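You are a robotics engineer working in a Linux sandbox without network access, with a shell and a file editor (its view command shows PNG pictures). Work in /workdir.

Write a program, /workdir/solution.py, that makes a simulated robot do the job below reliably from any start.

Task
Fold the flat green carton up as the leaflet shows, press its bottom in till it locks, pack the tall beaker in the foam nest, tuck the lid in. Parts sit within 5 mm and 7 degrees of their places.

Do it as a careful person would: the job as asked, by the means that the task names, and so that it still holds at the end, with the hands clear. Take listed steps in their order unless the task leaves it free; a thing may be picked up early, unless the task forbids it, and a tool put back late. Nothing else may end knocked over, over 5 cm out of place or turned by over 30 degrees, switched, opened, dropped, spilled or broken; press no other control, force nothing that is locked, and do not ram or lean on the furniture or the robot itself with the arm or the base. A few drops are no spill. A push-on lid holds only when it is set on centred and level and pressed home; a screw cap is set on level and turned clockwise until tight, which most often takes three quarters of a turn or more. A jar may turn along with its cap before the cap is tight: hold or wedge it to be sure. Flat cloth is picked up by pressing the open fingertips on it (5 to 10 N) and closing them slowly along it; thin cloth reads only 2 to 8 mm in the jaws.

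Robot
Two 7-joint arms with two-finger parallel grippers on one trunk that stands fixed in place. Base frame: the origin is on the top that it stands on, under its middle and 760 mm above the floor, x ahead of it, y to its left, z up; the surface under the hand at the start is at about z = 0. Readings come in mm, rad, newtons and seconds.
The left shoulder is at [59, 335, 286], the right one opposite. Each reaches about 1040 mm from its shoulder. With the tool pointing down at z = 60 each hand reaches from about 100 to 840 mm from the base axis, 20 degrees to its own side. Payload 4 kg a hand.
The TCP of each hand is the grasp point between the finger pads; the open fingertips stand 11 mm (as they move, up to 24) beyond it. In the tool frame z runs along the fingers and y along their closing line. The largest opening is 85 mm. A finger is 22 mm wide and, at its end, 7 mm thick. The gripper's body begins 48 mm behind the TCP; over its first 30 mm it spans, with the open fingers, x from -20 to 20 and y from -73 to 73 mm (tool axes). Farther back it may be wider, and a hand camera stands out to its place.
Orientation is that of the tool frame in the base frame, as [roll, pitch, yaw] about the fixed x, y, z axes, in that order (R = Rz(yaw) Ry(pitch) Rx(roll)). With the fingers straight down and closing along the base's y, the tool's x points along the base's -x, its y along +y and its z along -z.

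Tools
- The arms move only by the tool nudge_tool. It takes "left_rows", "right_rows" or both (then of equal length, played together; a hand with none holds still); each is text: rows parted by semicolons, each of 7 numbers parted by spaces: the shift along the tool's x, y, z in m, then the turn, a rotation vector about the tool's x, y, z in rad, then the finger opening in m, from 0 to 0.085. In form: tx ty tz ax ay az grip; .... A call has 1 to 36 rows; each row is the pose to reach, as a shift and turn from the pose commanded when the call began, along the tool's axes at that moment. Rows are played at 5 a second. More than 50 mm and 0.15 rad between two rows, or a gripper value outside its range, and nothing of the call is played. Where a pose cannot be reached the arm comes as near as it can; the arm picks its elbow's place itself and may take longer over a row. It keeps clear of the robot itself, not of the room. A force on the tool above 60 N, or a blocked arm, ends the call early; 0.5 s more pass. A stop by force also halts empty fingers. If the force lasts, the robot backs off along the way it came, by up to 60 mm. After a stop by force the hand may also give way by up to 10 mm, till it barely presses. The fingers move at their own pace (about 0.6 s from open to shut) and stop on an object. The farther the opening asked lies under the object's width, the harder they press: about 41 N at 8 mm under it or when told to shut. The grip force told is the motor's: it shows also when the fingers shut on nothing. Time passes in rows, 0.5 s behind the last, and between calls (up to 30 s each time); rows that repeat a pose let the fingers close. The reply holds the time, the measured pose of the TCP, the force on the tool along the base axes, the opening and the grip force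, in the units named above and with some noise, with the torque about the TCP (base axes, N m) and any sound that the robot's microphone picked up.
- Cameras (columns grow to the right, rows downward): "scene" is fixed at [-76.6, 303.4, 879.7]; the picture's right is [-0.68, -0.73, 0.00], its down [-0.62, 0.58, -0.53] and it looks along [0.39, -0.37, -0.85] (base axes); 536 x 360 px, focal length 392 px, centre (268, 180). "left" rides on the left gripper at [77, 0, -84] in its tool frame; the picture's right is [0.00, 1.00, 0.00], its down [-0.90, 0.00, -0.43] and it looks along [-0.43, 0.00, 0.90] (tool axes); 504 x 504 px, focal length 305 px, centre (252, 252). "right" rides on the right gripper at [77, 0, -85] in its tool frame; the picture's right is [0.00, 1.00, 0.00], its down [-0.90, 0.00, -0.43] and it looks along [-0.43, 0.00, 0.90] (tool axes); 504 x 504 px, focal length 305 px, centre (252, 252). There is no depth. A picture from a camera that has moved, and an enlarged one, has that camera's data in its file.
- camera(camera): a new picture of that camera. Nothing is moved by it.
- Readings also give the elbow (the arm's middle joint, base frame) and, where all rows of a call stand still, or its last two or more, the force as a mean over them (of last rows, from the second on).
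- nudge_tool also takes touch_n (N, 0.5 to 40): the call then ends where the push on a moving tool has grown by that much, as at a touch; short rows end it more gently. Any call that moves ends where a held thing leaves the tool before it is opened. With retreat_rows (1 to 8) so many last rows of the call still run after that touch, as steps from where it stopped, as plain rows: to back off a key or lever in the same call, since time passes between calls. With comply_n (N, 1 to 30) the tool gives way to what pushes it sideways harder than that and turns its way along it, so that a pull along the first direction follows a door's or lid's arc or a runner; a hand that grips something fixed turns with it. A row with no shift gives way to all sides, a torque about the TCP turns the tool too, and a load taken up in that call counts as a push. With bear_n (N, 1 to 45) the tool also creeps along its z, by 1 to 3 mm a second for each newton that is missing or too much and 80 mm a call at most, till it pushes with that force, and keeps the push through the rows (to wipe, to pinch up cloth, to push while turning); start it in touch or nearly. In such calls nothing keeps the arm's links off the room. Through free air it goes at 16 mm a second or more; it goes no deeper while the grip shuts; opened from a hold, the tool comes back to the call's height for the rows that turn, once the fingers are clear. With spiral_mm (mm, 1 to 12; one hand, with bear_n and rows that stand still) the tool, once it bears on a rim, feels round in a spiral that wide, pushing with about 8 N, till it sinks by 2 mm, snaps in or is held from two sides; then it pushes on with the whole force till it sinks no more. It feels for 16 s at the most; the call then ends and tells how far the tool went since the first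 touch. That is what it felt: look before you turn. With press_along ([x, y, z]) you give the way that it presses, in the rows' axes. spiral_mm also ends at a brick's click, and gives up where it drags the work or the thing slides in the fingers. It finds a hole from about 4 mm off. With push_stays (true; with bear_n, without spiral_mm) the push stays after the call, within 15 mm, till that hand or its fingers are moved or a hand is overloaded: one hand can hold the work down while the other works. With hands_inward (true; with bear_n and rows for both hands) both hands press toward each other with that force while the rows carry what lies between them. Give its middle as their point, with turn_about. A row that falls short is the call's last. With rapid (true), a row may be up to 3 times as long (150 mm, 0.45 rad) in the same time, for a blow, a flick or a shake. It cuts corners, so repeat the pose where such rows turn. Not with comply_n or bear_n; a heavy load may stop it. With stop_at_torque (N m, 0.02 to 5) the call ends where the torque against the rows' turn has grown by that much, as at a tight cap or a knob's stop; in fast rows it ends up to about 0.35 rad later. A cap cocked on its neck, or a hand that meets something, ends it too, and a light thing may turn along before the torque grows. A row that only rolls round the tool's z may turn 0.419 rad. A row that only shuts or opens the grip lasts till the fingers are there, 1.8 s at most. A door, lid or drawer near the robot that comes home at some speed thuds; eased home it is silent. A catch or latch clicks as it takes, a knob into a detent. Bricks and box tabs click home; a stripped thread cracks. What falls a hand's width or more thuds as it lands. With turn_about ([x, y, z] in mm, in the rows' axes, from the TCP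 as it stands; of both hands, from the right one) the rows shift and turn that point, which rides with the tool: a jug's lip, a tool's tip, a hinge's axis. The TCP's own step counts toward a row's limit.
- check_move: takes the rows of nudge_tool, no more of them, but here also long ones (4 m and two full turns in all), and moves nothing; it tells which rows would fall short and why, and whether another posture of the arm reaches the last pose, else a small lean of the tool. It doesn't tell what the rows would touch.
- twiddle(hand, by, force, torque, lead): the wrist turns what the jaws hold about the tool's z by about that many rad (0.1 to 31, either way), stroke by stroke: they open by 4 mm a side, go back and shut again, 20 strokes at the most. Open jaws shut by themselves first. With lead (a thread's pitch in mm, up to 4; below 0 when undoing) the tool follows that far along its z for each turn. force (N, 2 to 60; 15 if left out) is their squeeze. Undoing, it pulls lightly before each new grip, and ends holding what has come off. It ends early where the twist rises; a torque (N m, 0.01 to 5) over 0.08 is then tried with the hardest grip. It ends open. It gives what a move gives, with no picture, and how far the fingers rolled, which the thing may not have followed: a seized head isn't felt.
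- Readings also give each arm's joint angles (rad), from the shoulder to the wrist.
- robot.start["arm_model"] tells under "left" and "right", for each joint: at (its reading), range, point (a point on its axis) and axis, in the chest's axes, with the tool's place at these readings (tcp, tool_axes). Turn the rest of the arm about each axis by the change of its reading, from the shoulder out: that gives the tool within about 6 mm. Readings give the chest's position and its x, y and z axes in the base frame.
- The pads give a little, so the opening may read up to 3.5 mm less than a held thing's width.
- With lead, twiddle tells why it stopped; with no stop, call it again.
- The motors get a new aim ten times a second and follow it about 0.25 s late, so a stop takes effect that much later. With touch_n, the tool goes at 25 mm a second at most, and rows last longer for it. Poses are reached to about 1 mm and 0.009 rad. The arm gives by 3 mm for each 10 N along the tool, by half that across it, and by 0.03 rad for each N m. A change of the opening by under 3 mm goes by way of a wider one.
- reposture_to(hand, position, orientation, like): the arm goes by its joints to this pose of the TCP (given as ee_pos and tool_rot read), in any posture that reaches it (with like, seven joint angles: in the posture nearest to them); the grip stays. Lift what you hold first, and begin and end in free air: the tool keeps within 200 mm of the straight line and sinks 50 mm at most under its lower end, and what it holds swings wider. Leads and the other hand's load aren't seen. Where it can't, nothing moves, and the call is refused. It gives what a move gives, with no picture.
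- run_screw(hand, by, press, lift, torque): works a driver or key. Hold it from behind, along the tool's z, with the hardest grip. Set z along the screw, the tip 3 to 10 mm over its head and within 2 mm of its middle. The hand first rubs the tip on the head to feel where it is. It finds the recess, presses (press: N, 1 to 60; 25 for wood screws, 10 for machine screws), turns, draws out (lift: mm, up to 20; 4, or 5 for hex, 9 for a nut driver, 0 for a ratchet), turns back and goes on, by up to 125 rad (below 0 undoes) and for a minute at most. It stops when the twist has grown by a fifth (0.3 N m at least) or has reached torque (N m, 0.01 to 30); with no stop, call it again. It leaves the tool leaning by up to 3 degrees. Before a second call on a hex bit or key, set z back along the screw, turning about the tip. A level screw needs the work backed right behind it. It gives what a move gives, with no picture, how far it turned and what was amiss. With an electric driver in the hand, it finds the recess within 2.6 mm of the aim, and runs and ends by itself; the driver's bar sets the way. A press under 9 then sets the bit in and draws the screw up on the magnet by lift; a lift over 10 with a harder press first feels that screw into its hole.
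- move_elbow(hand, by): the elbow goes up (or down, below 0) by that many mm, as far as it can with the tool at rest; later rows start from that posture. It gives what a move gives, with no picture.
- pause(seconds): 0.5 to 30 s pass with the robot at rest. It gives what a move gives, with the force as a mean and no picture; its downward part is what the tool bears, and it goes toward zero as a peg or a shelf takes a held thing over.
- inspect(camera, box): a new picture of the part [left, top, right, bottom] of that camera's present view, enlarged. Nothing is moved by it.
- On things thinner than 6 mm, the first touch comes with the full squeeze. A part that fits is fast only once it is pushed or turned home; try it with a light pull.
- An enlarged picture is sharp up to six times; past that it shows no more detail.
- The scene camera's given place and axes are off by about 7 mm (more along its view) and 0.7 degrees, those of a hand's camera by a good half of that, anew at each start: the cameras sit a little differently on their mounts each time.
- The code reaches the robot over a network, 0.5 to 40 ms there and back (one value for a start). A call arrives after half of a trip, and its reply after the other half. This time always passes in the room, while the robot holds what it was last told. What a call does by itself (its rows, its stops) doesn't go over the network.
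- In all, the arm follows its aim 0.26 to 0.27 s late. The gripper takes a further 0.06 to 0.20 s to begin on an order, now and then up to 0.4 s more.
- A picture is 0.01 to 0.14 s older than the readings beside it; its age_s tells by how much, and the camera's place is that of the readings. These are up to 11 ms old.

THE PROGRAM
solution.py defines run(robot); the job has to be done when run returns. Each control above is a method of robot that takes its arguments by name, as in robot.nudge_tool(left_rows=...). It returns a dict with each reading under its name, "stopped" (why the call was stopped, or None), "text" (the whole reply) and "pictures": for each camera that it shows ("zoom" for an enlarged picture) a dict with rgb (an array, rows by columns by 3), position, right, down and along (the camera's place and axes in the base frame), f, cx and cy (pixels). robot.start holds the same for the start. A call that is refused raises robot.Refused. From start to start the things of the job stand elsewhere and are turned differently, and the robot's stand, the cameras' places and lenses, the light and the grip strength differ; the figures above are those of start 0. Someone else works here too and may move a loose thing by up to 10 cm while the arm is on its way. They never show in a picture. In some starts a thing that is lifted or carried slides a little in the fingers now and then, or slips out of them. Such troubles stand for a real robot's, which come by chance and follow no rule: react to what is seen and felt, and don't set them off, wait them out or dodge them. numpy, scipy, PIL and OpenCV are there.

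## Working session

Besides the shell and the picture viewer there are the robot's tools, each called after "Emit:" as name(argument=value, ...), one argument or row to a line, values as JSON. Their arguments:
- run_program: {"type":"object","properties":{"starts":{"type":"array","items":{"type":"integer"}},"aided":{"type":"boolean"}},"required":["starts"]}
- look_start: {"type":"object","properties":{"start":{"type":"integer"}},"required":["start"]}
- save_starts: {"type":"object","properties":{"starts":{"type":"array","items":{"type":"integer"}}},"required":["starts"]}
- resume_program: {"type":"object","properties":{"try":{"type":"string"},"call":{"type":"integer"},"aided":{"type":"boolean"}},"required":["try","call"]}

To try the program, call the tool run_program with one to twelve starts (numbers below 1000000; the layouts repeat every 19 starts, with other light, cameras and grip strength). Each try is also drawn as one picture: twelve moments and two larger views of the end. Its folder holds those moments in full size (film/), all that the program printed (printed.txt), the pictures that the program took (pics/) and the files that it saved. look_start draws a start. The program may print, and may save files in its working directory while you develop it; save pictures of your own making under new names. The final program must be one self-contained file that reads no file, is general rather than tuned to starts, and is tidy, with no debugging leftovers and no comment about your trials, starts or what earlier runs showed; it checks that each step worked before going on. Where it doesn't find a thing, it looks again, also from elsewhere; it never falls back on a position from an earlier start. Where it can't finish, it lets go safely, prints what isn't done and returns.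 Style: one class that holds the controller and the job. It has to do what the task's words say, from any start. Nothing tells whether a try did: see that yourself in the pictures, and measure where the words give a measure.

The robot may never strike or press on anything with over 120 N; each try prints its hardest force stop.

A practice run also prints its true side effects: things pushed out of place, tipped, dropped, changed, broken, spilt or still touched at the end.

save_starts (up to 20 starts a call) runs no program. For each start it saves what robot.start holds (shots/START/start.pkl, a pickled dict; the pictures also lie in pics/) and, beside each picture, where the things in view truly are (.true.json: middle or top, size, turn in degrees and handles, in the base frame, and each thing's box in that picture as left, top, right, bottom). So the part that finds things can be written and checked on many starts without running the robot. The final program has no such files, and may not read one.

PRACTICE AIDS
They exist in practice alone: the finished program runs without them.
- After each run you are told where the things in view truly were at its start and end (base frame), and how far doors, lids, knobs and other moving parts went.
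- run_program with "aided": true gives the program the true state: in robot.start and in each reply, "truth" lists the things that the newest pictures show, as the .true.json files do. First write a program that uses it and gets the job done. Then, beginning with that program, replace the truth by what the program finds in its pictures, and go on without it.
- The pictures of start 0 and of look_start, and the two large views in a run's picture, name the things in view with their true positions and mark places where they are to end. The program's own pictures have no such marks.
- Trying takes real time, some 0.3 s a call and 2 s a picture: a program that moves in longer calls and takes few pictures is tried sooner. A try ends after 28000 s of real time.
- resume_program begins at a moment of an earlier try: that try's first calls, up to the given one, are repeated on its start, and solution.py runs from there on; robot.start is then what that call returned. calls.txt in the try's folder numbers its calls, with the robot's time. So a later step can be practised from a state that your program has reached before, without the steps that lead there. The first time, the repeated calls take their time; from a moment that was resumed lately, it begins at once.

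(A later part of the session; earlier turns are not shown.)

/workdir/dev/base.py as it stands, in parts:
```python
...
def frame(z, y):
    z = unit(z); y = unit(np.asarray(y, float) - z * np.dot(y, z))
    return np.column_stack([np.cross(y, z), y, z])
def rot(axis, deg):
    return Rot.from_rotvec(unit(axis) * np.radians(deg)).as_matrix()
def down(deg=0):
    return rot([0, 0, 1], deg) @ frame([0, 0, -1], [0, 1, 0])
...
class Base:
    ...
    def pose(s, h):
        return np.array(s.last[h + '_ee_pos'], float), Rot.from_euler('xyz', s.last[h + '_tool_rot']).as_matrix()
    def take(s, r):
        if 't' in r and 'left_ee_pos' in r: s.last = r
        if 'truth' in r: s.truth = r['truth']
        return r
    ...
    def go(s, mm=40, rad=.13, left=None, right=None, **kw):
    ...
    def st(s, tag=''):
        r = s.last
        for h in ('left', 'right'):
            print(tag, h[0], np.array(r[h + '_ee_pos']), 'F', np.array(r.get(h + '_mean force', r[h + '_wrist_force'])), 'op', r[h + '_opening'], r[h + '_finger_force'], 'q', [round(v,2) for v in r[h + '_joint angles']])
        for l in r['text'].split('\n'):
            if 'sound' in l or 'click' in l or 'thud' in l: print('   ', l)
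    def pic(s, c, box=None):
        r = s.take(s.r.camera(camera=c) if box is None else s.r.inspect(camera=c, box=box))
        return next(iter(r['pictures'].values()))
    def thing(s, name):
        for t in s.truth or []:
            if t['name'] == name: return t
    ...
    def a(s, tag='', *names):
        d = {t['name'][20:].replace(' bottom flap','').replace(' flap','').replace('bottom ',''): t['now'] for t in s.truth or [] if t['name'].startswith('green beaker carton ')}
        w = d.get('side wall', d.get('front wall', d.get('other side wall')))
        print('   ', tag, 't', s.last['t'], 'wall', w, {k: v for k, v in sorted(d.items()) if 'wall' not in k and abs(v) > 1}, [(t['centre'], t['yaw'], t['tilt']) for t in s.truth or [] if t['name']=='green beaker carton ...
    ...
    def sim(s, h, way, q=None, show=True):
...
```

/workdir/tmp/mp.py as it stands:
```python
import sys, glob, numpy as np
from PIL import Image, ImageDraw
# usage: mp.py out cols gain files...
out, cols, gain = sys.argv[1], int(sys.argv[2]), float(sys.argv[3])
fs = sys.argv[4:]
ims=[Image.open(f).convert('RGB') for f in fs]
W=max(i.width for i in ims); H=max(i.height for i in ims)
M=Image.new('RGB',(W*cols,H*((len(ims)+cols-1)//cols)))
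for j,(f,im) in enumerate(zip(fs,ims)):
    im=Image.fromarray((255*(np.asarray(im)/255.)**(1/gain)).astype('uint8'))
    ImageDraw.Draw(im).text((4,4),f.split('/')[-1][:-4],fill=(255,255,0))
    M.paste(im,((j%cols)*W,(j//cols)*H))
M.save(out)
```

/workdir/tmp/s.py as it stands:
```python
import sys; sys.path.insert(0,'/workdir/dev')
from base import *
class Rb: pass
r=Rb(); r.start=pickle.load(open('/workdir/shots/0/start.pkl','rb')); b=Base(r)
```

Emit:
resume_program(
  try="017_start0",
  call=84,
  aided=true,
)

```text
start 0: the program ran to its end; ended at 140 s after 14 calls; force stops 0; side effects: none; picture: runs/019_start0/film.png
truly, at the start (base frame, mm): green beaker carton middle [248.0, 69.0, 0.0], turned 44.0 degrees; foam nest middle [198.0, -94.0, 32.0], turned -68.0 degrees; tall beaker middle [344.0, -71.0, 54.0], turned -138.0 degrees; tuck flap middle [557.0, 163.0, 235.0], turned to 63.0 degrees (shut 90.0, open 0.0); front wall middle [561.0, 163.0, 178.0], turned to 89.9 degrees (shut 0.0, open 90.0); lid middle [610.0, 163.0, 242.0], turned to 87.2 degrees (shut 90.0, open -15.0); other side wall middle [611.0, 217.0, 180.0], turned to 89.9 degrees (shut 0.0, open 90.0); tuck flap middle [563.0, 167.0, 111.0], turned to 58.0 degrees (shut 90.0, open 0.0); notched bottom flap middle [591.0, 163.0, 122.0], turned to 89.9 degrees (shut 90.0, open 0.0); tuck flap middle [570.0, 285.0, 133.0], turned to 86.0 degrees (shut 90.0, open 0.0); second dust flap middle [613.0, 81.0, 242.0], turned to 80.0 degrees (shut 90.0, open 0.0); other side wall middle [616.0, 101.0, 179.0], turned to 89.9 degrees (shut 0.0, open 90.0); first dust flap middle [614.0, -106.0, 242.0], turned to 80.0 degrees (shut 90.0, open 0.0); tuck flap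 middle [572.0, -71.0, 270.0], turned to 78.0 degrees (shut 90.0, open 0.0); tuck flap middle [570.0, 46.0, 267.0], turned to 87.0 degrees (shut 90.0, open 0.0); lid middle [617.0, 167.0, 120.0], turned to 90.1 degrees (shut 90.0, open -15.0)
truly, at the end (base frame, mm): green beaker carton middle [295.0, 85.0, 60.0], turned 176.0 degrees; foam nest middle [298.0, 113.0, 49.0], turned -3.0 degrees; tall beaker middle [344.0, -71.0, 54.0], turned -138.0 degrees; green beaker carton tuck flap middle [294.0, 76.0, 227.0], turned to -0.2 degrees (shut 90.0, open 0.0); green beaker carton lid middle [295.0, 81.0, 169.0], turned to -4.8 degrees (shut 90.0, open 0.0); green beaker carton second dust flap middle [352.0, 134.0, 139.0], turned to 0.0 degrees (shut 90.0, open 0.0); green beaker carton first dust flap middle [242.0, 141.0, 139.0], turned to -1.8 degrees (shut 90.0, open 0.0); green beaker carton other side wall middle [352.0, 131.0, 59.0], turned to 89.0 degrees (shut 90.0, open 4.0); green beaker carton side wall middle [243.0, 138.0, 59.0], turned to 89.0 degrees (shut 90.0, open 4.0); green beaker carton front wall middle [299.0, 184.0, 58.0], turned to 89.0 degrees (shut 90.0, open 4.0); green beaker carton bottom tongue flap middle [297.0, 112.0, 1.0], turned to 89.8 degrees (shut 90.0, open 0.0); green beaker carton notched bottom flap middle [297.0, 155.0, 3.0], turned to 89.8 degrees (shut 90.0, open 0.0); green beaker carton second hooked bottom flap middle [331.0, 116.0, 2.0], turned to 89.8 degrees (shut 90.0, open 0.0); tuck flap middle [557.0, 163.0, 235.0], turned to 63.0 degrees (shut 90.0, open 0.0); front wall middle [561.0, 163.0, 178.0], turned to 89.9 degrees (shut 0.0, open 90.0); tuck flap middle [570.0, 46.0, 267.0], turned to 87.0 degrees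 (shut 90.0, open 0.0)
truly, parts that move: tuck flap turns from 90 (shut) to 0 (open) degrees: 63 at the start, 63 to 63 on the way, 63 at the end; front wall turns from 0 (shut) to 90 (open) degrees: 89.9 at the start, 89.9 to 90 on the way, 89.9 at the end; lid turns from 90 (shut) to -15 (open) degrees: 87.2 at the start, 87.2 to 87.2 on the way, 87.2 at the end; other side wall turns from 0 (shut) to 90 (open) degrees: 89.9 at the start, 89.9 to 89.9 on the way, 89.9 at the end; tuck flap turns from 90 (shut) to 0 (open) degrees: 58 at the start, 58 to 58 on the way, 58 at the end; notched bottom flap turns from 90 (shut) to 0 (open) degrees: 89.9 at the start, 89.9 to 89.9 on the way, 89.9 at the end; tuck flap turns from 90 (shut) to 0 (open) degrees: 86 at the start, 86 to 86 on the way, 86 at the end; second dust flap turns from 90 (shut) to 0 (open) degrees: 80 at the start, 80 to 80 on the way, 80 at the end
  OFF left [1.9 2.7 2.9] 0.4 []
    nest 42 ([200.0, -92.0, 33.0], -67.0, 1) [-0.5, 1.3, 0.9] 41.2 0.0
  OFF left [1.9 2.8 2.9] 0.4 []
    nest 46 ([200.0, -92.0, 33.0], -67.0, 1) [-0.4, -0.2, -0.1] 45.8 0.1
  OFF left [1.9 2.8 2.8] 0.4 []
    nest 52 ([200.0, -92.0, 35.0], -67.0, 1) [-0.4, -0.7, 0.6] 53.6 0.0
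    nest  ([200.0, -92.0, 35.0], -67.0, 1) [-0.4, -0.7, 0.6] 53.6 0.0
    nest  ([199.0, -93.0, 292.0], -67.0, 1) [0.6, 0.3, -1.5] 53.6 0.1
    nest  ([302.0, 133.0, 200.0], 1.0, 0) [0.0, -0.3, 0.0] 53.6 0.1
     t 132.5 wall 89.0 {'first dust': -1.8, 'notched': 90.0, 'second hooked': 89.8, 'tongue': 89.8} [([303.0, 73.0, 60.0], -180.0, 90)]
[ 0.4  0.9 24.7]
    nest 50 ([302.0, 130.0, 170.0], 1.0, 0) [0.4, -0.1, -0.2] 53.6 0.0
     t 134.3 wall 89.0 {'first dust': -1.8, 'notched': 90.0, 'second hooked': 89.8, 'tongue': 89.8} [([303.0, 73.0, 60.0], -180.0, 90)]
    nest 20 ([302.0, 126.0, 140.0], 1.0, 0) [0.0, 0.3, -0.1] 53.0 0.1
     t 136.0 wall 89.0 {'first dust': -1.8, 'notched': 90.0, 'second hooked': 89.8, 'tongue': 89.8} [([303.0, 73.0, 60.0], -180.0, 90)]
STOP stopped in row 3 (left hand): the force on the tool changed by as much as was asked; the commanded pose now lies on the row's line, as far along as the tool got
    nest -10 ([301.0, 132.0, 129.0], 1.0, 14) [0.2, 0.1, 3.6] 53.2 0.1
     t 137.3 wall 89.0 {'first dust': -1.8, 'lid': -9.0, 'notched': 89.9, 'second hooked': 89.8, 'tongue': 89.8} [([303.0, 78.0, 66.0], -180.0, 93)]
    nest open ([295.0, 140.0, 113.0], -3.0, 37) [-0.5, 1.1, 0.2] 32.1 0.0
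t: 138.8
left_ee_pos: [301.1, 125.3, 157.0]
left_tool_rot: [3.14, 0.007, 0.838]
left_wrist_force: [-0.5, 1.1, 0.2]
left_mean force: [0.02, -0.46, 0.29]
left_moment: [0.0, 0.03, 0.01]
left_opening: 32.1
left_finger_force: 0.0
left_joint angles: [-0.173, 0.508, -1.182, 2.119, 0.6, 0.906, -2.194]
left_
    nest up ([298.0, 113.0, 49.0], -3.0, 92) [0.1, -0.9, -0.4] 32.1 0.0
     t 139.9 wall 89.0 {'first dust': -1.8, 'lid': -4.8, 'notched': 89.8, 'second hooked': 89.8, 'tongue': 89.8} [([295.0, 85.0, 60.0], 176.0, 90)]
```

```bash
cd /workdir
tail -2 runs/018_start0/calls.txt; cat > dev/t3.py <<'E'
def run(robot):
    b = Base(robot)
    b.take(robot.pause(seconds=.6)); b.cmd={h:b.pose(h) for h in b.cmd}
    b.grip['left']=32; b.grip['right']=85
    def N(tag=''):
        t=b.thing('tall beaker'); print('    beaker',tag,t and (t['centre'],t['yaw'],t['tilt']),b.last.get('left_mean force',b.last['left_wrist_force']),b.last['left_opening'],b.last['left_finger_force'])
    k=np.array([344,-71,100.]); R=down(180)
    p=b.cmd['left'][0]
    b.go(right=[(b.cmd['right'][0]+[60,-170,60],)])
    b.go(left=[(p*[1,1,0]+Z*300,),(k+Z*200,R,80),(k+Z*50,),(k-Z*3,)]+[(None,)]*3,mm=35); N()
    b.go(left=[(None,None,48)]*4); N('shut'); b.pic('left')
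    b.go(left=[(k+Z*260,)]+[(None,)]*4,mm=30); N('up')
    c=np.array([300.5,123,120]); R=down(180+60)
    b.go(left=[(c+Z*240,R),(c+Z*100,)]+[(None,)]*2); b.pic('left'); b.pic('right'); N()
    t=np.array(b.thing('tall beaker')['centre']); off=b.pose('left')[0]-t; print(off)
    for z in (-10,-40,-55,-68):
        r=b.go(left=[(c+off+Z*z,)],mm=10 if z>-20 else 5,touch_n=5 if z<-20 else 20); N(z); b.a()
        if r['stopped']: break
    r=b.go(left=[(None,None,66)]*3); N('open')
    b.go(left=[(c+Z*120,)]); N('up'); b.a(); b.pic('left'); print(b.thing('foam nest'))
    u=np.array([-1.,0,0]); w=np.array([0,1,0.]); R=frame(-Z,-u)
    b.sim('left',[(c+Z*120,R)]); b.sim('left',[(c+Z*120,frame(-Z,u))])
E
cat dev/base.py dev/t3.py > solution.py
```

```text
100 140.3 s nudge_tool
101 140.3 s camera
```

Emit:
resume_program(
  try="018_start0",
  call=100,
  aided=true,
)

```text
start 0: the program ran to its end; ended at 160 s after 13 calls; force stops 0; side effects: none; picture: runs/020_start0/film.png
truly, at the start (base frame, mm): green beaker carton middle [248.0, 69.0, 0.0], turned 44.0 degrees; foam nest middle [198.0, -94.0, 32.0], turned -68.0 degrees; tall beaker middle [344.0, -71.0, 54.0], turned -138.0 degrees; tuck flap middle [557.0, 163.0, 235.0], turned to 63.0 degrees (shut 90.0, open 0.0); front wall middle [561.0, 163.0, 178.0], turned to 89.9 degrees (shut 0.0, open 90.0); lid middle [610.0, 163.0, 242.0], turned to 87.2 degrees (shut 90.0, open -15.0); other side wall middle [611.0, 217.0, 180.0], turned to 89.9 degrees (shut 0.0, open 90.0); tuck flap middle [563.0, 167.0, 111.0], turned to 58.0 degrees (shut 90.0, open 0.0); notched bottom flap middle [591.0, 163.0, 122.0], turned to 89.9 degrees (shut 90.0, open 0.0); tuck flap middle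 [570.0, 285.0, 133.0], turned to 86.0 degrees (shut 90.0, open 0.0); second dust flap middle [613.0, 81.0, 242.0], turned to 80.0 degrees (shut 90.0, open 0.0); other side wall middle [616.0, 101.0, 179.0], turned to 89.9 degrees (shut 0.0, open 90.0); first dust flap middle [614.0, -106.0, 242.0], turned to 80.0 degrees (shut 90.0, open 0.0); tuck flap middle [572.0, -71.0, 270.0], turned to 78.0 degrees (shut 90.0, open 0.0); tuck flap middle [570.0, 46.0, 267.0], turned to 87.0 degrees (shut 90.0, open 0.0); lid middle [617.0, 167.0, 120.0], turned to 90.1 degrees (shut 90.0, open -15.0)
truly, at the end (base frame, mm): green beaker carton middle [303.0, 73.0, 60.0], turned 180.0 degrees; foam nest middle [301.0, 114.0, 50.0], turned -1.0 degrees; tall beaker middle [300.0, 124.0, 143.0], turned -75.0 degrees; green beaker carton tuck flap middle [303.0, 73.0, 228.0], turned to -0.2 degrees (shut 90.0, open 0.0); green beaker carton lid middle [303.0, 73.0, 169.0], turned to 0.0 degrees (shut 90.0, open 0.0); green beaker carton first dust flap middle [247.0, 126.0, 139.0], turned to -1.8 degrees (shut 90.0, open 0.0); green beaker carton second dust flap middle [357.0, 125.0, 139.0], turned to -1.4 degrees (shut 90.0, open 0.0); green beaker carton front wall middle [301.0, 172.0, 58.0], turned to 89.0 degrees (shut 90.0, open 4.0); green beaker carton side wall middle [247.0, 122.0, 59.0], turned to 89.0 degrees (shut 90.0, open 4.0); green beaker carton other side wall middle [357.0, 122.0, 59.0], turned to 89.0 degrees (shut 90.0, open 4.0); green beaker carton notched bottom flap middle [301.0, 143.0, 3.0], turned to 89.8 degrees (shut 90.0, open 0.0); green beaker carton second hooked bottom flap middle [337.0, 106.0, 2.0], turned to 89.8 degrees (shut 90.0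, open 0.0); tuck flap middle [557.0, 163.0, 235.0], turned to 63.0 degrees (shut 90.0, open 0.0); front wall middle [561.0, 163.0, 178.0], turned to 89.9 degrees (shut 0.0, open 90.0); tuck flap middle [570.0, 46.0, 267.0], turned to 87.0 degrees (shut 90.0, open 0.0); front wall middle [566.0, 46.0, 178.0], turned to 89.9 degrees (shut 0.0, open 90.0)
truly, parts that move: tuck flap turns from 90 (shut) to 0 (open) degrees: 63 at the start, 63 to 63 on the way, 63 at the end; front wall turns from 0 (shut) to 90 (open) degrees: 89.9 at the start, 89.9 to 90 on the way, 89.9 at the end; lid turns from 90 (shut) to -15 (open) degrees: 87.2 at the start, 87.2 to 87.2 on the way, 87.2 at the end; other side wall turns from 0 (shut) to 90 (open) degrees: 89.9 at the start, 89.9 to 89.9 on the way, 89.9 at the end; tuck flap turns from 90 (shut) to 0 (open) degrees: 58 at the start, 58 to 58 on the way, 58 at the end; notched bottom flap turns from 90 (shut) to 0 (open) degrees: 89.9 at the start, 89.9 to 89.9 on the way, 89.9 at the end; tuck flap turns from 90 (shut) to 0 (open) degrees: 86 at the start, 86 to 86 on the way, 86 at the end; second dust flap turns from 90 (shut) to 0 (open) degrees: 80 at the start, 80 to 80 on the way, 80 at the end
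    beaker  ([344.0, -71.0, 54.0], -138.0, 0) [0.09, -0.04, -0.39] 80.0 0.0
    beaker shut ([344.0, -70.0, 54.0], -138.0, 1) [0.12, 0.12, 0.31] 56.5 39.6
    beaker up ([343.0, -68.0, 311.0], -135.0, 0) [-0.04, 0.12, -0.83] 55.7 38.7
    beaker  ([299.0, 124.0, 171.0], -75.0, 1) [0.22, -0.39, -2.44] 55.7 39.1
[ 0.5  1.5 48.9]
STOP stopped in row 5 (left hand): the force on the tool changed by as much as was asked; the commanded pose now lies on the row's line, as far along as the tool got
    beaker -10 ([300.0, 126.0, 143.0], -75.0, 1) [0.0, 0.2, 0.3] 55.7 37.9
     t 158.2 wall 89.0 {'first dust': -1.8, 'notched': 89.8, 'second dust': -1.4, 'second hooked': 89.8, 'tongue': 89.7} [([303.0, 73.0, 60.0], 180.0, 90)]
    beaker open ([300.0, 124.0, 143.0], -75.0, 2) [-0.18, -0.08, -0.18] 66.0 0.0
    beaker up ([300.0, 124.0, 143.0], -75.0, 2) [-0.3, -0.1, -0.2] 66.4 0.0
     t 160.5 wall 89.0 {'first dust': -1.8, 'notched': 89.8, 'second dust': -1.4, 'second hooked': 89.8, 'tongue': 89.6} [([303.0, 73.0, 60.0], 180.0, 90)]
{'name': 'foam nest', 'centre': [301.0, 114.0, 50.0], 'size': [103.0, 93.0, 48.0], 'yaw': -1.0, 'tilt': 92, 'foot_top_z': [2.0, 97.0]}
   sim left [-0.17, 0.23, -1.04, 1.96, 0.22, 1.08, -2.53] elbow [146. 354. 697.]
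   margin [2.79, 1.94, 1.9, 0.57, 2.79, 0.96, 0.52]
   sim left [-0.29, 0.86, -1.83, 1.96, 0.82, 1.51, -0.17] elbow [359. 432. 565.]
   margin [2.67, 1.34, 1.22, 0.57, 2.23, 0.53, 1.09]
```

```bash
cd /workdir; cat runs/020*/printed.txt | cut -c1-200 | head -12
```

```text
    beaker  ([344.0, -71.0, 54.0], -138.0, 0) [0.09, -0.04, -0.39] 80.0 0.0
    beaker shut ([344.0, -70.0, 54.0], -138.0, 1) [0.12, 0.12, 0.31] 56.5 39.6
    beaker up ([343.0, -68.0, 311.0], -135.0, 0) [-0.04, 0.12, -0.83] 55.7 38.7
    beaker  ([299.0, 124.0, 171.0], -75.0, 1) [0.22, -0.39, -2.44] 55.7 39.1
[ 0.5  1.5 48.9]
STOP stopped in row 5 (left hand): the force on the tool changed by as much as was asked; the commanded pose now lies on the row's line, as far along as the tool got
    beaker -10 ([300.0, 126.0, 143.0], -75.0, 1) [0.0, 0.2, 0.3] 55.7 37.9
     t 158.2 wall 89.0 {'first dust': -1.8, 'notched': 89.8, 'second dust': -1.4, 'second hooked': 89.8, 'tongue': 89.7} [([303.0, 73.0, 60.0], 180.0, 90)]
    beaker open ([300.0, 124.0, 143.0], -75.0, 2) [-0.18, -0.08, -0.18] 66.0 0.0
    beaker up ([300.0, 124.0, 143.0], -75.0, 2) [-0.3, -0.1, -0.2] 66.4 0.0
     t 160.5 wall 89.0 {'first dust': -1.8, 'notched': 89.8, 'second dust': -1.4, 'second hooked': 89.8, 'tongue': 89.6} [([303.0, 73.0, 60.0], 180.0, 90)]
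{'name': 'foam nest', 'centre': [301.0, 114.0, 50.0], 'size': [103.0, 93.0, 48.0], 'yaw': -1.0, 'tilt': 92, 'foot_top_z': [2.0, 97.0]}
```

```bash
cd /workdir; ls runs/020_start0/pics runs/020_start0/film runs/018_start0/pics; python tmp/mp.py tmp/m.png 3 1.5 $(ls runs/018_start0/pics/*.png | tail -3) $(ls runs/020_start0/pics/*.png | tail -3); sed -n 88,103p runs/020_start0/calls.txt | tr '\n' ';'; echo;  sed -n 88,103p runs/018_start0/calls.txt | tr '\n' ';'
```

```text
runs/018_start0/pics:
117_left.json
117_left.png
121_left.json
121_left.png
122_right.json
122_right.png
130_right.json
130_right.png
133_right.json
133_right.png

runs/020_start0/film:
00_118s.png
01_126s.png
02_126s.png
03_133s.png
04_133s.png
05_141s.png
06_141s.png
07_149s.png
08_149s.png
09_158s.png
10_158s.png
11_160s.png

runs/020_start0/pics:
140_left.json
140_left.png
143_left.json
143_left.png
144_right.json
144_right.png
149_left.json
149_left.png
88 128.1 s nudge_tool;89 131.4 s nudge_tool;90 131.4 s camera;91 131.5 s camera;92 132.8 s nudge_tool;93 134.2 s nudge_tool;94 135.1 s nudge_tool;95 136.0 s nudge_tool;96 137.1 s nudge_tool;97 138.0 s nudge_tool;98 138.0 s camera;99 139.6 s nudge_tool;100 140.7 s nudge_tool;101 141.8 s pause;102 143.3 s nudge_tool;103 147.5 s nudge_tool;
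88 127.9 s nudge_tool;89 131.3 s nudge_tool;90 131.3 s camera;91 131.3 s camera;92 133.0 s nudge_tool;93 134.3 s nudge_tool;94 135.2 s nudge_tool;95 136.2 s nudge_tool;96 137.1 s nudge_tool;97 137.8 s nudge_tool;98 137.8 s camera;99 139.2 s nudge_tool;100 140.3 s nudge_tool;101 140.3 s camera;
```

View /workdir/tmp/m.png

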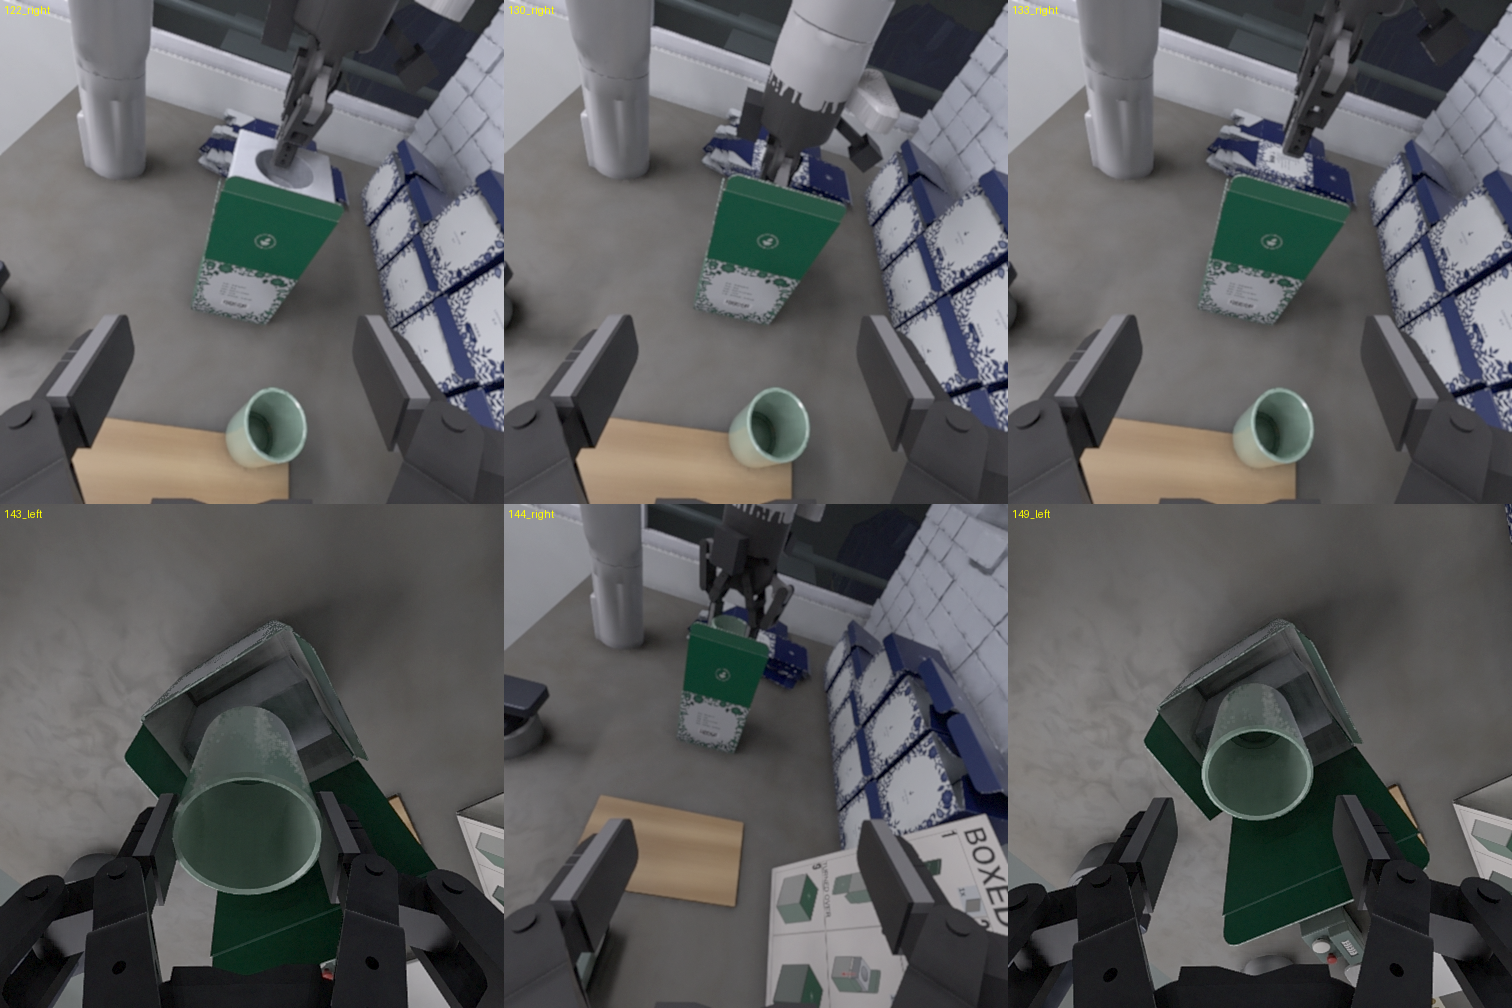

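```bash
cd /workdir
cat > dev/t3.py <<'E'
def run(robot):
    b = Base(robot)
    b.take(robot.pause(seconds=.6)); b.cmd={h:b.pose(h) for h in b.cmd}
    b.grip['left']=40; b.grip['right']=85
    def N(nm,tag=''):
        t=b.thing(nm); print('   ',nm,tag,t and (t['centre'],t['yaw'],t['tilt']),b.last.get('left_mean force',b.last['left_wrist_force']),b.last['left_opening'],[l for l in b.last['text'].split('\n') if not l.startswith(('left','right','t:','chest'))])
    c=np.array([301.8,122,120]); w=np.array([0,1,0.]); u=np.array([-1.,0,0])
    # flare
    R=down(90)
    b.go(left=[((200,-50,330),),(c+Z*200+w*10,R,70),(c+Z*60+w*10,),(c+Z*5+w*10,),(c+Z*5+w*10,None,85)]); b.pic('left'); b.a()
    for z in (-10,-20,-28):
        b.go(left=[(c+Z*z+w*10,)],mm=5,touch_n=5); b.a(z); print(b.last['left_wrist_force'])
    b.go(left=[(c+Z*200+w*10,)]); b.a('up')
    n=np.array([198,-94,56.]); a=np.radians(-68); L=np.array([np.cos(a),np.sin(a),0]); S=np.cross(Z,L)
    R=frame(-Z,-S)
    b.go(left=[(n+S*37.2+Z*250,R,42),(n+S*37.2+Z*60,),(n+S*37.2+Z*8,)]+[(None,)]*2,mm=35)
    b.go(left=[(None,None,8)]*4); b.pic('left'); N('foam nest')
    R=frame(-Z,[0,-1,0])
    b.go(left=[(n+S*37.2+Z*260,),(c+w*80+Z*200,R),(c+w*45+Z*105,)]+[(None,)]*3)
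    b.pic('left'); N('foam nest'); b.a()
    t=np.array(b.thing('foam nest')['centre']); off=b.pose('left')[0]-t; print(off)
    for z,d,tl in ((50,6,5),(26,6,5),(26,-2,5),(15,-2,0),(-8,-1,0)):
        Q=rot(u,-tl)
        b.go(left=[(c+Q@off+w*d+Z*z,Q@R)],mm=8,touch_n=4); N('foam nest',z); b.a()
    b.go(left=[(None,None,40)]*3); N('foam nest','open')
    b.go(left=[(c+off+Z*200,)]); N('foam nest','up'); b.a()
    k=np.array([344,-71,100.]); R=down(180)
    b.go(left=[(k+Z*200,R,80),(k+Z*50,),(k-Z*3,)]+[(None,)]*3,mm=35); N('tall beaker')
    b.go(left=[(None,None,48)]*4)
    b.go(left=[(k+Z*260,)]+[(None,)]*6,mm=30); N('tall beaker','up')
    R=down(180+60)
    b.go(left=[(c+Z*240,R),(c+Z*100,)]+[(None,)]*2); b.pic('left'); N('tall beaker'); N('foam nest')
    t=np.array(b.thing('tall beaker')['centre']); off=b.pose('left')[0]-t; print(off); c[:2]=b.thing('foam nest')['centre'][:2]
    for z in (-10,-40,-55,-68):
        r=b.go(left=[(c+off+Z*z,)],mm=10 if z>-20 else 5,touch_n=5 if z<-20 else 20); N('tall beaker',z)
        if r['stopped']: break
    r=b.go(left=[(None,None,66)]*3); N('tall beaker','open')
    b.go(left=[(c+Z*120,)]); N('tall beaker','up'); b.a(); b.pic('left')
E
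cat dev/base.py dev/t3.py > solution.py; python - <<'E'
exec(open('/workdir/tmp/s.py').read())
print(rot([-1,0,0],-5)@[0,-46,-24])
E
```

```text
[  0.  -43.7 -27.9]
```

Emit:
resume_program(
  try="017_start0",
  call=84,
  aided=true,
)

```text
start 0: the program ran to its end; ended at 173 s after 29 calls; force stops 0; side effects: none; picture: runs/021_start0/film.png
truly, at the start (base frame, mm): green beaker carton middle [248.0, 69.0, 0.0], turned 44.0 degrees; foam nest middle [198.0, -94.0, 32.0], turned -68.0 degrees; tall beaker middle [344.0, -71.0, 54.0], turned -138.0 degrees; tuck flap middle [557.0, 163.0, 235.0], turned to 63.0 degrees (shut 90.0, open 0.0); front wall middle [561.0, 163.0, 178.0], turned to 89.9 degrees (shut 0.0, open 90.0); lid middle [610.0, 163.0, 242.0], turned to 87.2 degrees (shut 90.0, open -15.0); other side wall middle [611.0, 217.0, 180.0], turned to 89.9 degrees (shut 0.0, open 90.0); tuck flap middle [563.0, 167.0, 111.0], turned to 58.0 degrees (shut 90.0, open 0.0); notched bottom flap middle [591.0, 163.0, 122.0], turned to 89.9 degrees (shut 90.0, open 0.0); tuck flap middle [570.0, 285.0, 133.0], turned to 86.0 degrees (shut 90.0, open 0.0); second dust flap middle [613.0, 81.0, 242.0], turned to 80.0 degrees (shut 90.0, open 0.0); other side wall middle [616.0, 101.0, 179.0], turned to 89.9 degrees (shut 0.0, open 90.0); first dust flap middle [614.0, -106.0, 242.0], turned to 80.0 degrees (shut 90.0, open 0.0); tuck flap middle [572.0, -71.0, 270.0], turned to 78.0 degrees (shut 90.0, open 0.0); tuck flap middle [570.0, 46.0, 267.0], turned to 87.0 degrees (shut 90.0, open 0.0); lid middle [617.0, 167.0, 120.0], turned to 90.1 degrees (shut 90.0, open -15.0)
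truly, at the end (base frame, mm): green beaker carton middle [303.0, 72.0, 60.0], turned -180.0 degrees; foam nest middle [301.0, 123.0, 28.0], turned 1.0 degrees; tall beaker middle [299.0, 123.0, 61.0], turned -75.0 degrees; green beaker carton tuck flap middle [303.0, 65.0, 226.0], turned to -26.7 degrees (shut 90.0, open 0.0); green beaker carton lid middle [303.0, 71.0, 169.0], turned to -1.6 degrees (shut 90.0, open 0.0); green beaker carton first dust flap middle [246.0, 125.0, 139.0], turned to -4.9 degrees (shut 90.0, open 0.0); green beaker carton second dust flap middle [360.0, 125.0, 139.0], turned to -9.6 degrees (shut 90.0, open 0.0); green beaker carton side wall middle [247.0, 122.0, 59.0], turned to 89.0 degrees (shut 90.0, open 4.0); green beaker carton front wall middle [301.0, 172.0, 58.0], turned to 89.0 degrees (shut 90.0, open 4.0); green beaker carton other side wall middle [357.0, 122.0, 59.0], turned to 89.0 degrees (shut 90.0, open 4.0); green beaker carton notched bottom flap middle [301.0, 142.0, 3.0], turned to 89.8 degrees (shut 90.0, open 0.0); green beaker carton bottom tongue flap middle [303.0, 99.0, 1.0], turned to 89.6 degrees (shut 90.0, open 0.0); green beaker carton second hooked bottom flap middle [337.0, 106.0, 2.0], turned to 89.8 degrees (shut 90.0, open 0.0); tuck flap middle [557.0, 163.0, 235.0], turned to 63.0 degrees (shut 90.0, open 0.0); front wall middle [561.0, 163.0, 178.0], turned to 89.9 degrees (shut 0.0, open 90.0); front wall middle [566.0, 46.0, 178.0], turned to 89.9 degrees (shut 0.0, open 90.0)
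truly, parts that move: tuck flap turns from 90 (shut) to 0 (open) degrees: 63 at the start, 63 to 63 on the way, 63 at the end; front wall turns from 0 (shut) to 90 (open) degrees: 89.9 at the start, 89.9 to 89.9 on the way, 89.9 at the end; lid turns from 90 (shut) to -15 (open) degrees: 87.2 at the start, 87.2 to 87.2 on the way, 87.2 at the end; other side wall turns from 0 (shut) to 90 (open) degrees: 89.9 at the start, 89.9 to 89.9 on the way, 89.9 at the end; tuck flap turns from 90 (shut) to 0 (open) degrees: 58 at the start, 58 to 58 on the way, 58 at the end; notched bottom flap turns from 90 (shut) to 0 (open) degrees: 89.9 at the start, 89.9 to 89.9 on the way, 89.9 at the end; tuck flap turns from 90 (shut) to 0 (open) degrees: 86 at the start, 86 to 86 on the way, 86 at the end; second dust flap turns from 90 (shut) to 0 (open) degrees: 80 at the start, 80 to 80 on the way, 80 at the end
t 26 ([300.0, 127.0, 147.0], 0.0, 5) [0.0, 1.0, 0.6] 16.2 []
     t 145.7 wall 89.0 {'first dust': -4.9, 'lid': 1.3, 'notched': 89.9, 'second dust': -9.6, 'second hooked': 89.8, 'tongue': 89.8, 'tuck': -26.8} [([303.0, 75.0, 60.0], 179.0, 90)]
    foam nest 26 ([301.0, 119.0, 147.0], 0.0, 5) [-0.1, 0.0, 0.2] 16.2 []
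     t 146.6 wall 89.0 {'first dust': -4.9, 'lid': -2.9, 'notched': 89.9, 'second dust': -9.6, 'second hooked': 89.8, 'tongue': 89.8, 'tuck': -26.7} [([303.0, 72.0, 60.0], -180.0, 90)]
    foam nest 15 ([301.0, 120.0, 135.0], 0.0, 1) [-0.2, 0.2, 1.0] 16.2 []
     t 147.7 wall 89.0 {'first dust': -4.9, 'lid': -1.5, 'notched': 89.9, 'second dust': -9.6, 'second hooked': 89.8, 'tongue': 89.8, 'tuck': -26.7} [([303.0, 72.0, 60.0], -180.0, 90)]
    foam nest -8 ([301.0, 121.0, 113.0], 0.0, 1) [0.4, -0.3, -0.3] 16.2 []
     t 149.1 wall 89.0 {'first dust': -4.9, 'lid': -1.5, 'notched': 89.9, 'second dust': -9.6, 'second hooked': 89.8, 'tongue': 89.8, 'tuck': -26.7} [([303.0, 72.0, 60.0], -180.0, 90)]
    foam nest open ([301.0, 123.0, 28.0], 1.0, 2) [-0.12, -0.23, -0.17] 40.0 []
    foam nest up ([301.0, 123.0, 28.0], 1.0, 2) [0.6, 0.7, -0.3] 40.0 []
     t 152.4 wall 89.0 {'first dust': -4.9, 'lid': -1.3, 'second dust': -9.6, 'tuck': -26.7} [([303.0, 72.0, 60.0], -180.0, 90)]
    tall beaker  ([344.0, -71.0, 54.0], -138.0, 0) [0.0, -0.05, -0.39] 79.8 []
    tall beaker up ([343.0, -72.0, 317.0], -138.0, 0) [-0.04, 0.27, -1.02] 56.6 []
  OFF left [ 0.9 -2.7  2.9] 0.3 []
    tall beaker  ([303.0, 119.0, 181.0], -78.0, 1) [0.6, 0.09, -2.24] 56.6 []
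    foam nest  ([301.0, 123.0, 28.0], 1.0, 2) [0.6, 0.09, -2.24] 56.6 []
[-0.3  0.3 41.9]
    tall beaker -10 ([299.0, 123.0, 109.0], -78.0, 1) [-0.3, -0.8, -0.2] 56.6 []
STOP stopped in row 6 (left hand): the force on the tool changed by as much as was asked; the commanded pose now lies on the row's line, as far along as the tool got
    tall beaker -40 ([301.0, 123.0, 92.0], -78.0, 1) [0.3, 0.2, -1.8] 56.6 ["stopped in row 6 (left hand): the force on the tool changed by as much as was asked; the commanded pose now lies on the row's line, as far along as the tool got"]
    tall beaker open ([299.0, 123.0, 62.0], -75.0, 2) [-0.09, 0.04, -0.25] 66.4 []
    tall beaker up ([299.0, 123.0, 61.0], -75.0, 2) [0.1, 0.3, 0.0] 66.4 []
     t 172.7 wall 89.0 {'first dust': -4.9, 'lid': -1.6, 'notched': 89.8, 'second dust': -9.6, 'second hooked': 89.8, 'tongue': 89.6, 'tuck': -26.7} [([303.0, 72.0, 60.0], -180.0, 90)]
```

```bash
cd /workdir; cat runs/021*/printed.txt | cut -c1-220 | head -24
```

```text
     t 127.5 wall 90.6 {'first dust': -20.6, 'lid': 8.3, 'notched': 89.9, 'second dust': -21.2, 'second hooked': 89.8, 'tongue': 89.8, 'tuck': -46.9} [([303.0, 73.0, 60.0], -180.0, 90)]
STOP stopped in row 2 (left hand): the force on the tool changed by as much as was asked; the commanded pose now lies on the row's line, as far along as the tool got
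    -10 t 128.5 wall 90.0 {'first dust': -23.0, 'lid': 8.8, 'notched': 89.9, 'second dust': -22.3, 'second hooked': 89.8, 'tongue': 89.8, 'tuck': -50.0} [([303.0, 73.0, 60.0], 180.0, 90)]
[-0.4, -0.8, 3.7]
STOP stopped in row 2 (left hand): the force on the tool changed by as much as was asked; the commanded pose now lies on the row's line, as far along as the tool got
    -20 t 129.5 wall 89.2 {'first dust': -22.6, 'lid': 8.8, 'notched': 89.9, 'second dust': -21.7, 'second hooked': 89.8, 'tongue': 89.8, 'tuck': -47.3} [([304.0, 74.0, 60.0], 179.0, 90)]
[-0.2, 1.4, 1.6]
STOP stopped in row 2 (left hand): the force on the tool changed by as much as was asked; the commanded pose now lies on the row's line, as far along as the tool got
    -28 t 130.4 wall 89.0 {'first dust': -22.3, 'lid': 8.3, 'notched': 89.9, 'second dust': -20.6, 'second hooked': 89.8, 'tongue': 89.8, 'tuck': -44.8} [([304.0, 75.0, 60.0], 179.0, 90)]
[0.5, 0.4, 0.1]
    up t 132.0 wall 89.0 {'first dust': -4.9, 'lid': 1.4, 'notched': 89.9, 'second dust': -9.6, 'second hooked': 89.8, 'tongue': 89.8, 'tuck': -26.8} [([304.0, 75.0, 60.0], 179.0, 90)]
    foam nest  ([197.0, -94.0, 32.0], -68.0, 0) [-0.07, -0.07, -0.34] 16.2 []
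    foam nest  ([301.0, 127.0, 198.0], 0.0, 1) [0.11, -0.6, -1.05] 16.2 []
     t 142.8 wall 89.0 {'first dust': -4.9, 'lid': 1.4, 'notched': 89.9, 'second dust': -9.6, 'second hooked': 89.8, 'tongue': 89.8, 'tuck': -26.8} [([304.0, 75.0, 60.0], 179.0, 90)]
[-0.7 38.4 29.8]
    foam nest 50 ([301.0, 128.0, 171.0], 0.0, 5) [-0.4, -0.7, -0.6] 16.2 []
     t 144.2 wall 89.0 {'first dust': -4.9, 'lid': 1.4, 'notched': 89.9, 'second dust': -9.6, 'second hooked': 89.8, 'tongue': 89.8, 'tuck': -26.8} [([304.0, 75.0, 60.0], 179.0, 90)]
    foam nest 26 ([300.0, 127.0, 147.0], 0.0, 5) [0.0, 1.0, 0.6] 16.2 []
     t 145.7 wall 89.0 {'first dust': -4.9, 'lid': 1.3, 'notched': 89.9, 'second dust': -9.6, 'second hooked': 89.8, 'tongue': 89.8, 'tuck': -26.8} [([303.0, 75.0, 60.0], 179.0, 90)]
    foam nest 26 ([301.0, 119.0, 147.0], 0.0, 5) [-0.1, 0.0, 0.2] 16.2 []
     t 146.6 wall 89.0 {'first dust': -4.9, 'lid': -2.9, 'notched': 89.9, 'second dust': -9.6, 'second hooked': 89.8, 'tongue': 89.8, 'tuck': -26.7} [([303.0, 72.0, 60.0], -180.0, 90)]
    foam nest 15 ([301.0, 120.0, 135.0], 0.0, 1) [-0.2, 0.2, 1.0] 16.2 []
     t 147.7 wall 89.0 {'first dust': -4.9, 'lid': -1.5, 'notched': 89.9, 'second dust': -9.6, 'second hooked': 89.8, 'tongue': 89.8, 'tuck': -26.7} [([303.0, 72.0, 60.0], -180.0, 90)]
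    foam nest -8 ([301.0, 121.0, 113.0], 0.0, 1) [0.4, -0.3, -0.3] 16.2 []
```

```bash
cd /workdir
tail -2 runs/021_start0/calls.txt; cat > dev/t3.py <<'E'
def run(robot):
    b = Base(robot)
    b.take(robot.pause(seconds=.6)); b.cmd={h:b.pose(h) for h in b.cmd}
    b.grip['left']=66; b.grip['right']=85
    b.pic('left'); b.a(); print(b.thing('foam nest'),b.thing('tall beaker'))
    t=b.thing('green beaker carton'); a=np.radians(t['yaw']); u=np.array([np.cos(a),np.sin(a),0]); w=np.cross(u,Z)
    c=np.array(t['centre'])*[1,1,0]+w*49.5+u*1
    P=lambda a,f,z: c+u*a+w*f+Z*z
    R=frame(-Z,-u)
    def dust(sg,d,r=30):
        n=np.radians(d); k=np.clip((d-60)/40,0,1)
        return (P(sg*(53.5-r*np.sin(n)+7-14*k),15,120.5+r*np.cos(n)+23.5),R)
    for sg in (1,-1):
        b.go(left=[(P(sg*78,15,215),R,0),(P(sg*78,15,174),)]+[dust(sg,d) for d in (0,20,40,60,80,95,108,108)]); b.a(sg)
        b.go(left=[(P(sg*15,15,215),)]); b.a('rel')
    b.pic('left')
    def claw(f,z,gam,g):
        R=rot(u,-gam*np.sign(np.dot(np.cross(u,Z),w))*-1)@frame(-Z,-w)
        R=frame(-Z*np.cos(np.radians(gam))-w*np.sin(np.radians(gam)),-w)
        return (P(0,f,z)-R[:,2]*23.5+R[:,1]*g/2,R,g)
    print(claw(0,0,0,10)[1][:,0])
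    def lid(e,r,gam):
        e=np.radians(e); return claw(-48.5+r*np.cos(e)-7*np.sin(e),121.5+r*np.sin(e)+max(0,7*np.sin(np.radians(gam))),gam,15)
    b.go(left=[claw(0,270,0,15),claw(-85,270,0,15),claw(-85,205,-10,15),lid(90,85,-10),lid(75,85,-10),lid(60,85,-5)]); b.a(60)
    b.go(left=[lid(45,85,5),lid(30,85,15),lid(15,85,25),lid(4,88,35)],mm=15); b.a(4); b.pic('left'); b.st()
    Rr=frame(w*.866-Z*.5,u); 
    if Rr[2,0]<0: Rr=frame(w*.866-Z*.5,-u)
    b.sim('right',[(P(0,-150,200),Rr),(P(0,-72,105),Rr)])
E
cat dev/base.py dev/t3.py > solution.py
```

```text
112 172.7 s nudge_tool
113 172.7 s camera
```

Emit:
resume_program(
  try="021_start0",
  call=112,
  aided=true,
)

```text
start 0: the program ran to its end; ended at 191 s after 10 calls; force stops 0; side effects: beaker carton tuck is still touched; picture: runs/022_start0/film.png
truly, at the start (base frame, mm): green beaker carton middle [248.0, 69.0, 0.0], turned 44.0 degrees; foam nest middle [198.0, -94.0, 32.0], turned -68.0 degrees; tall beaker middle [344.0, -71.0, 54.0], turned -138.0 degrees; tuck flap middle [557.0, 163.0, 235.0], turned to 63.0 degrees (shut 90.0, open 0.0); front wall middle [561.0, 163.0, 178.0], turned to 89.9 degrees (shut 0.0, open 90.0); lid middle [610.0, 163.0, 242.0], turned to 87.2 degrees (shut 90.0, open -15.0); other side wall middle [611.0, 217.0, 180.0], turned to 89.9 degrees (shut 0.0, open 90.0); tuck flap middle [563.0, 167.0, 111.0], turned to 58.0 degrees (shut 90.0, open 0.0); notched bottom flap middle [591.0, 163.0, 122.0], turned to 89.9 degrees (shut 90.0, open 0.0); tuck flap middle [570.0, 285.0, 133.0], turned to 86.0 degrees (shut 90.0, open 0.0); second dust flap middle [613.0, 81.0, 242.0], turned to 80.0 degrees (shut 90.0, open 0.0);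 other side wall middle [616.0, 101.0, 179.0], turned to 89.9 degrees (shut 0.0, open 90.0); first dust flap middle [614.0, -106.0, 242.0], turned to 80.0 degrees (shut 90.0, open 0.0); tuck flap middle [572.0, -71.0, 270.0], turned to 78.0 degrees (shut 90.0, open 0.0); tuck flap middle [570.0, 46.0, 267.0], turned to 87.0 degrees (shut 90.0, open 0.0); lid middle [617.0, 167.0, 120.0], turned to 90.1 degrees (shut 90.0, open -15.0)
truly, at the end (base frame, mm): green beaker carton middle [303.0, 73.0, 60.0], turned 180.0 degrees; foam nest middle [302.0, 123.0, 28.0], turned 0.0 degrees; green beaker carton tuck flap middle [304.0, 179.0, 136.0], turned to -21.6 degrees (shut 90.0, open 0.0); green beaker carton lid middle [304.0, 122.0, 126.0], turned to 82.9 degrees (shut 90.0, open 0.0); green beaker carton first dust flap middle [268.0, 126.0, 120.0], turned to 85.8 degrees (shut 90.0, open 0.0); green beaker carton second dust flap middle [337.0, 125.0, 120.0], turned to 86.0 degrees (shut 90.0, open 0.0); green beaker carton front wall middle [302.0, 172.0, 58.0], turned to 89.0 degrees (shut 90.0, open 4.0); green beaker carton side wall middle [248.0, 123.0, 59.0], turned to 89.0 degrees (shut 90.0, open 4.0); green beaker carton other side wall middle [357.0, 122.0, 59.0], turned to 89.0 degrees (shut 90.0, open 4.0); green beaker carton notched bottom flap middle [302.0, 142.0, 3.0], turned to 89.8 degrees (shut 90.0, open 0.0); green beaker carton bottom tongue flap middle [304.0, 99.0, 1.0], turned to 89.6 degrees (shut 90.0, open 0.0); green beaker carton second hooked bottom flap middle [338.0, 106.0, 2.0], turned to 89.8 degrees (shut 90.0, open 0.0); front wall middle [561.0, 163.0, 178.0], turned to 89.9 degrees (shut 0.0, open 90.0); tuck flap middle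 [563.0, 167.0, 111.0], turned to 58.0 degrees (shut 90.0, open 0.0); tuck flap middle [557.0, 163.0, 235.0], turned to 63.0 degrees (shut 90.0, open 0.0); second hooked bottom flap middle [273.0, 403.0, 38.0], turned to 3.6 degrees (shut 90.0, open 0.0)
truly, parts that move: tuck flap turns from 90 (shut) to 0 (open) degrees: 63 at the start, 63 to 63 on the way, 63 at the end; front wall turns from 0 (shut) to 90 (open) degrees: 89.9 at the start, 89.9 to 90 on the way, 89.9 at the end; lid turns from 90 (shut) to -15 (open) degrees: 87.2 at the start, 87.2 to 87.2 on the way, 87.2 at the end; other side wall turns from 0 (shut) to 90 (open) degrees: 89.9 at the start, 89.9 to 89.9 on the way, 89.9 at the end; tuck flap turns from 90 (shut) to 0 (open) degrees: 58 at the start, 58 to 58 on the way, 58 at the end; notched bottom flap turns from 90 (shut) to 0 (open) degrees: 89.9 at the start, 89.9 to 89.9 on the way, 89.9 at the end; tuck flap turns from 90 (shut) to 0 (open) degrees: 86 at the start, 86 to 86 on the way, 86 at the end; second dust flap turns from 90 (shut) to 0 (open) degrees: 80 at the start, 80 to 80 on the way, 80 at the end
     t 173.8 wall 89.0 {'first dust': -4.9, 'lid': -1.6, 'notched': 89.8, 'second dust': -9.6, 'second hooked': 89.8, 'tongue': 89.6, 'tuck': -26.7} [([303.0, 72.0, 60.0], -180.0, 90)]
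{'name': 'foam nest', 'centre': [301.0, 123.0, 28.0], 'size': [103.0, 93.0, 48.0], 'yaw': 1.0, 'tilt': 2, 'foot_top_z': [2.0, 53.0]} {'name': 'tall beaker', 'centre': [299.0, 123.0, 61.0], 'size': [58.0, 58.0, 92.0], 'yaw': -75.0, 'tilt': 2, 'foot_top_z': [14.0, 109.0]}
  OFF left [1.9 3.1 2. ] 0.2 []
    1 t 177.4 wall 89.0 {'first dust': 100.5, 'notched': 89.8, 'second dust': -9.6, 'second hooked': 89.8, 'tongue': 89.6, 'tuck': -26.7} [([303.0, 73.0, 60.0], 180.0, 90)]
    rel t 178.5 wall 89.0 {'first dust': 50.6, 'notched': 89.8, 'second dust': -9.6, 'second hooked': 89.8, 'tongue': 89.6, 'tuck': -26.7} [([303.0, 73.0, 60.0], 180.0, 90)]
    -1 t 181.6 wall 89.0 {'first dust': 50.6, 'notched': 89.8, 'second dust': 100.9, 'second hooked': 89.8, 'tongue': 89.6, 'tuck': -26.7} [([303.0, 73.0, 60.0], 180.0, 90)]
    rel t 182.8 wall 89.0 {'first dust': 50.6, 'notched': 89.8, 'second dust': 51.0, 'second hooked': 89.8, 'tongue': 89.6, 'tuck': -26.7} [([303.0, 73.0, 60.0], 180.0, 90)]
[1. 0. 0.]
    60 t 187.5 wall 89.0 {'first dust': 50.6, 'lid': 30.4, 'notched': 89.8, 'second dust': 50.9, 'second hooked': 89.8, 'tongue': 89.6, 'tuck': -22.0} [([303.0, 73.0, 60.0], 180.0, 90)]
STOP stopped in row 8 (left hand): the arm was blocked (upper arm on something outside); the commanded pose is now the measured one
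    4 t 190.6 wall 89.0 {'first dust': 85.8, 'lid': 82.9, 'notched': 89.8, 'second dust': 86.0, 'second hooked': 89.8, 'tongue': 89.6, 'tuck': -21.6} [([303.0, 73.0, 60.0], 180.0, 90)]
 l [301.3 168.2 160.4] F [ 0.2  0.2 -0.3] op 14.7 0.1 q [-1.01, 0.8, -1.53, 2.4, 0.61, 0.51, -0.89]
 r [ 352.9 -250.2  380.4] F [-0.1  0.2 -0.3] op 85.7 0.1 q [-0.9, 0.57, -1.91, 1.62, -2.61, -1.71, -0.99]
   sim right [-0.71, 1.02, -1.38, 2.47, -3.23, 0.07, -1.75] elbow [ 324. -569.  510.]
   sim right [-0.3, 1.29, -1.11, 2.43, -3.15, 0.46, -1.67] elbow [ 442. -458.  408.]
   margin [2.17, 0.91, 1.2, 0.05, -0.17, 0.38, 1.3]
```

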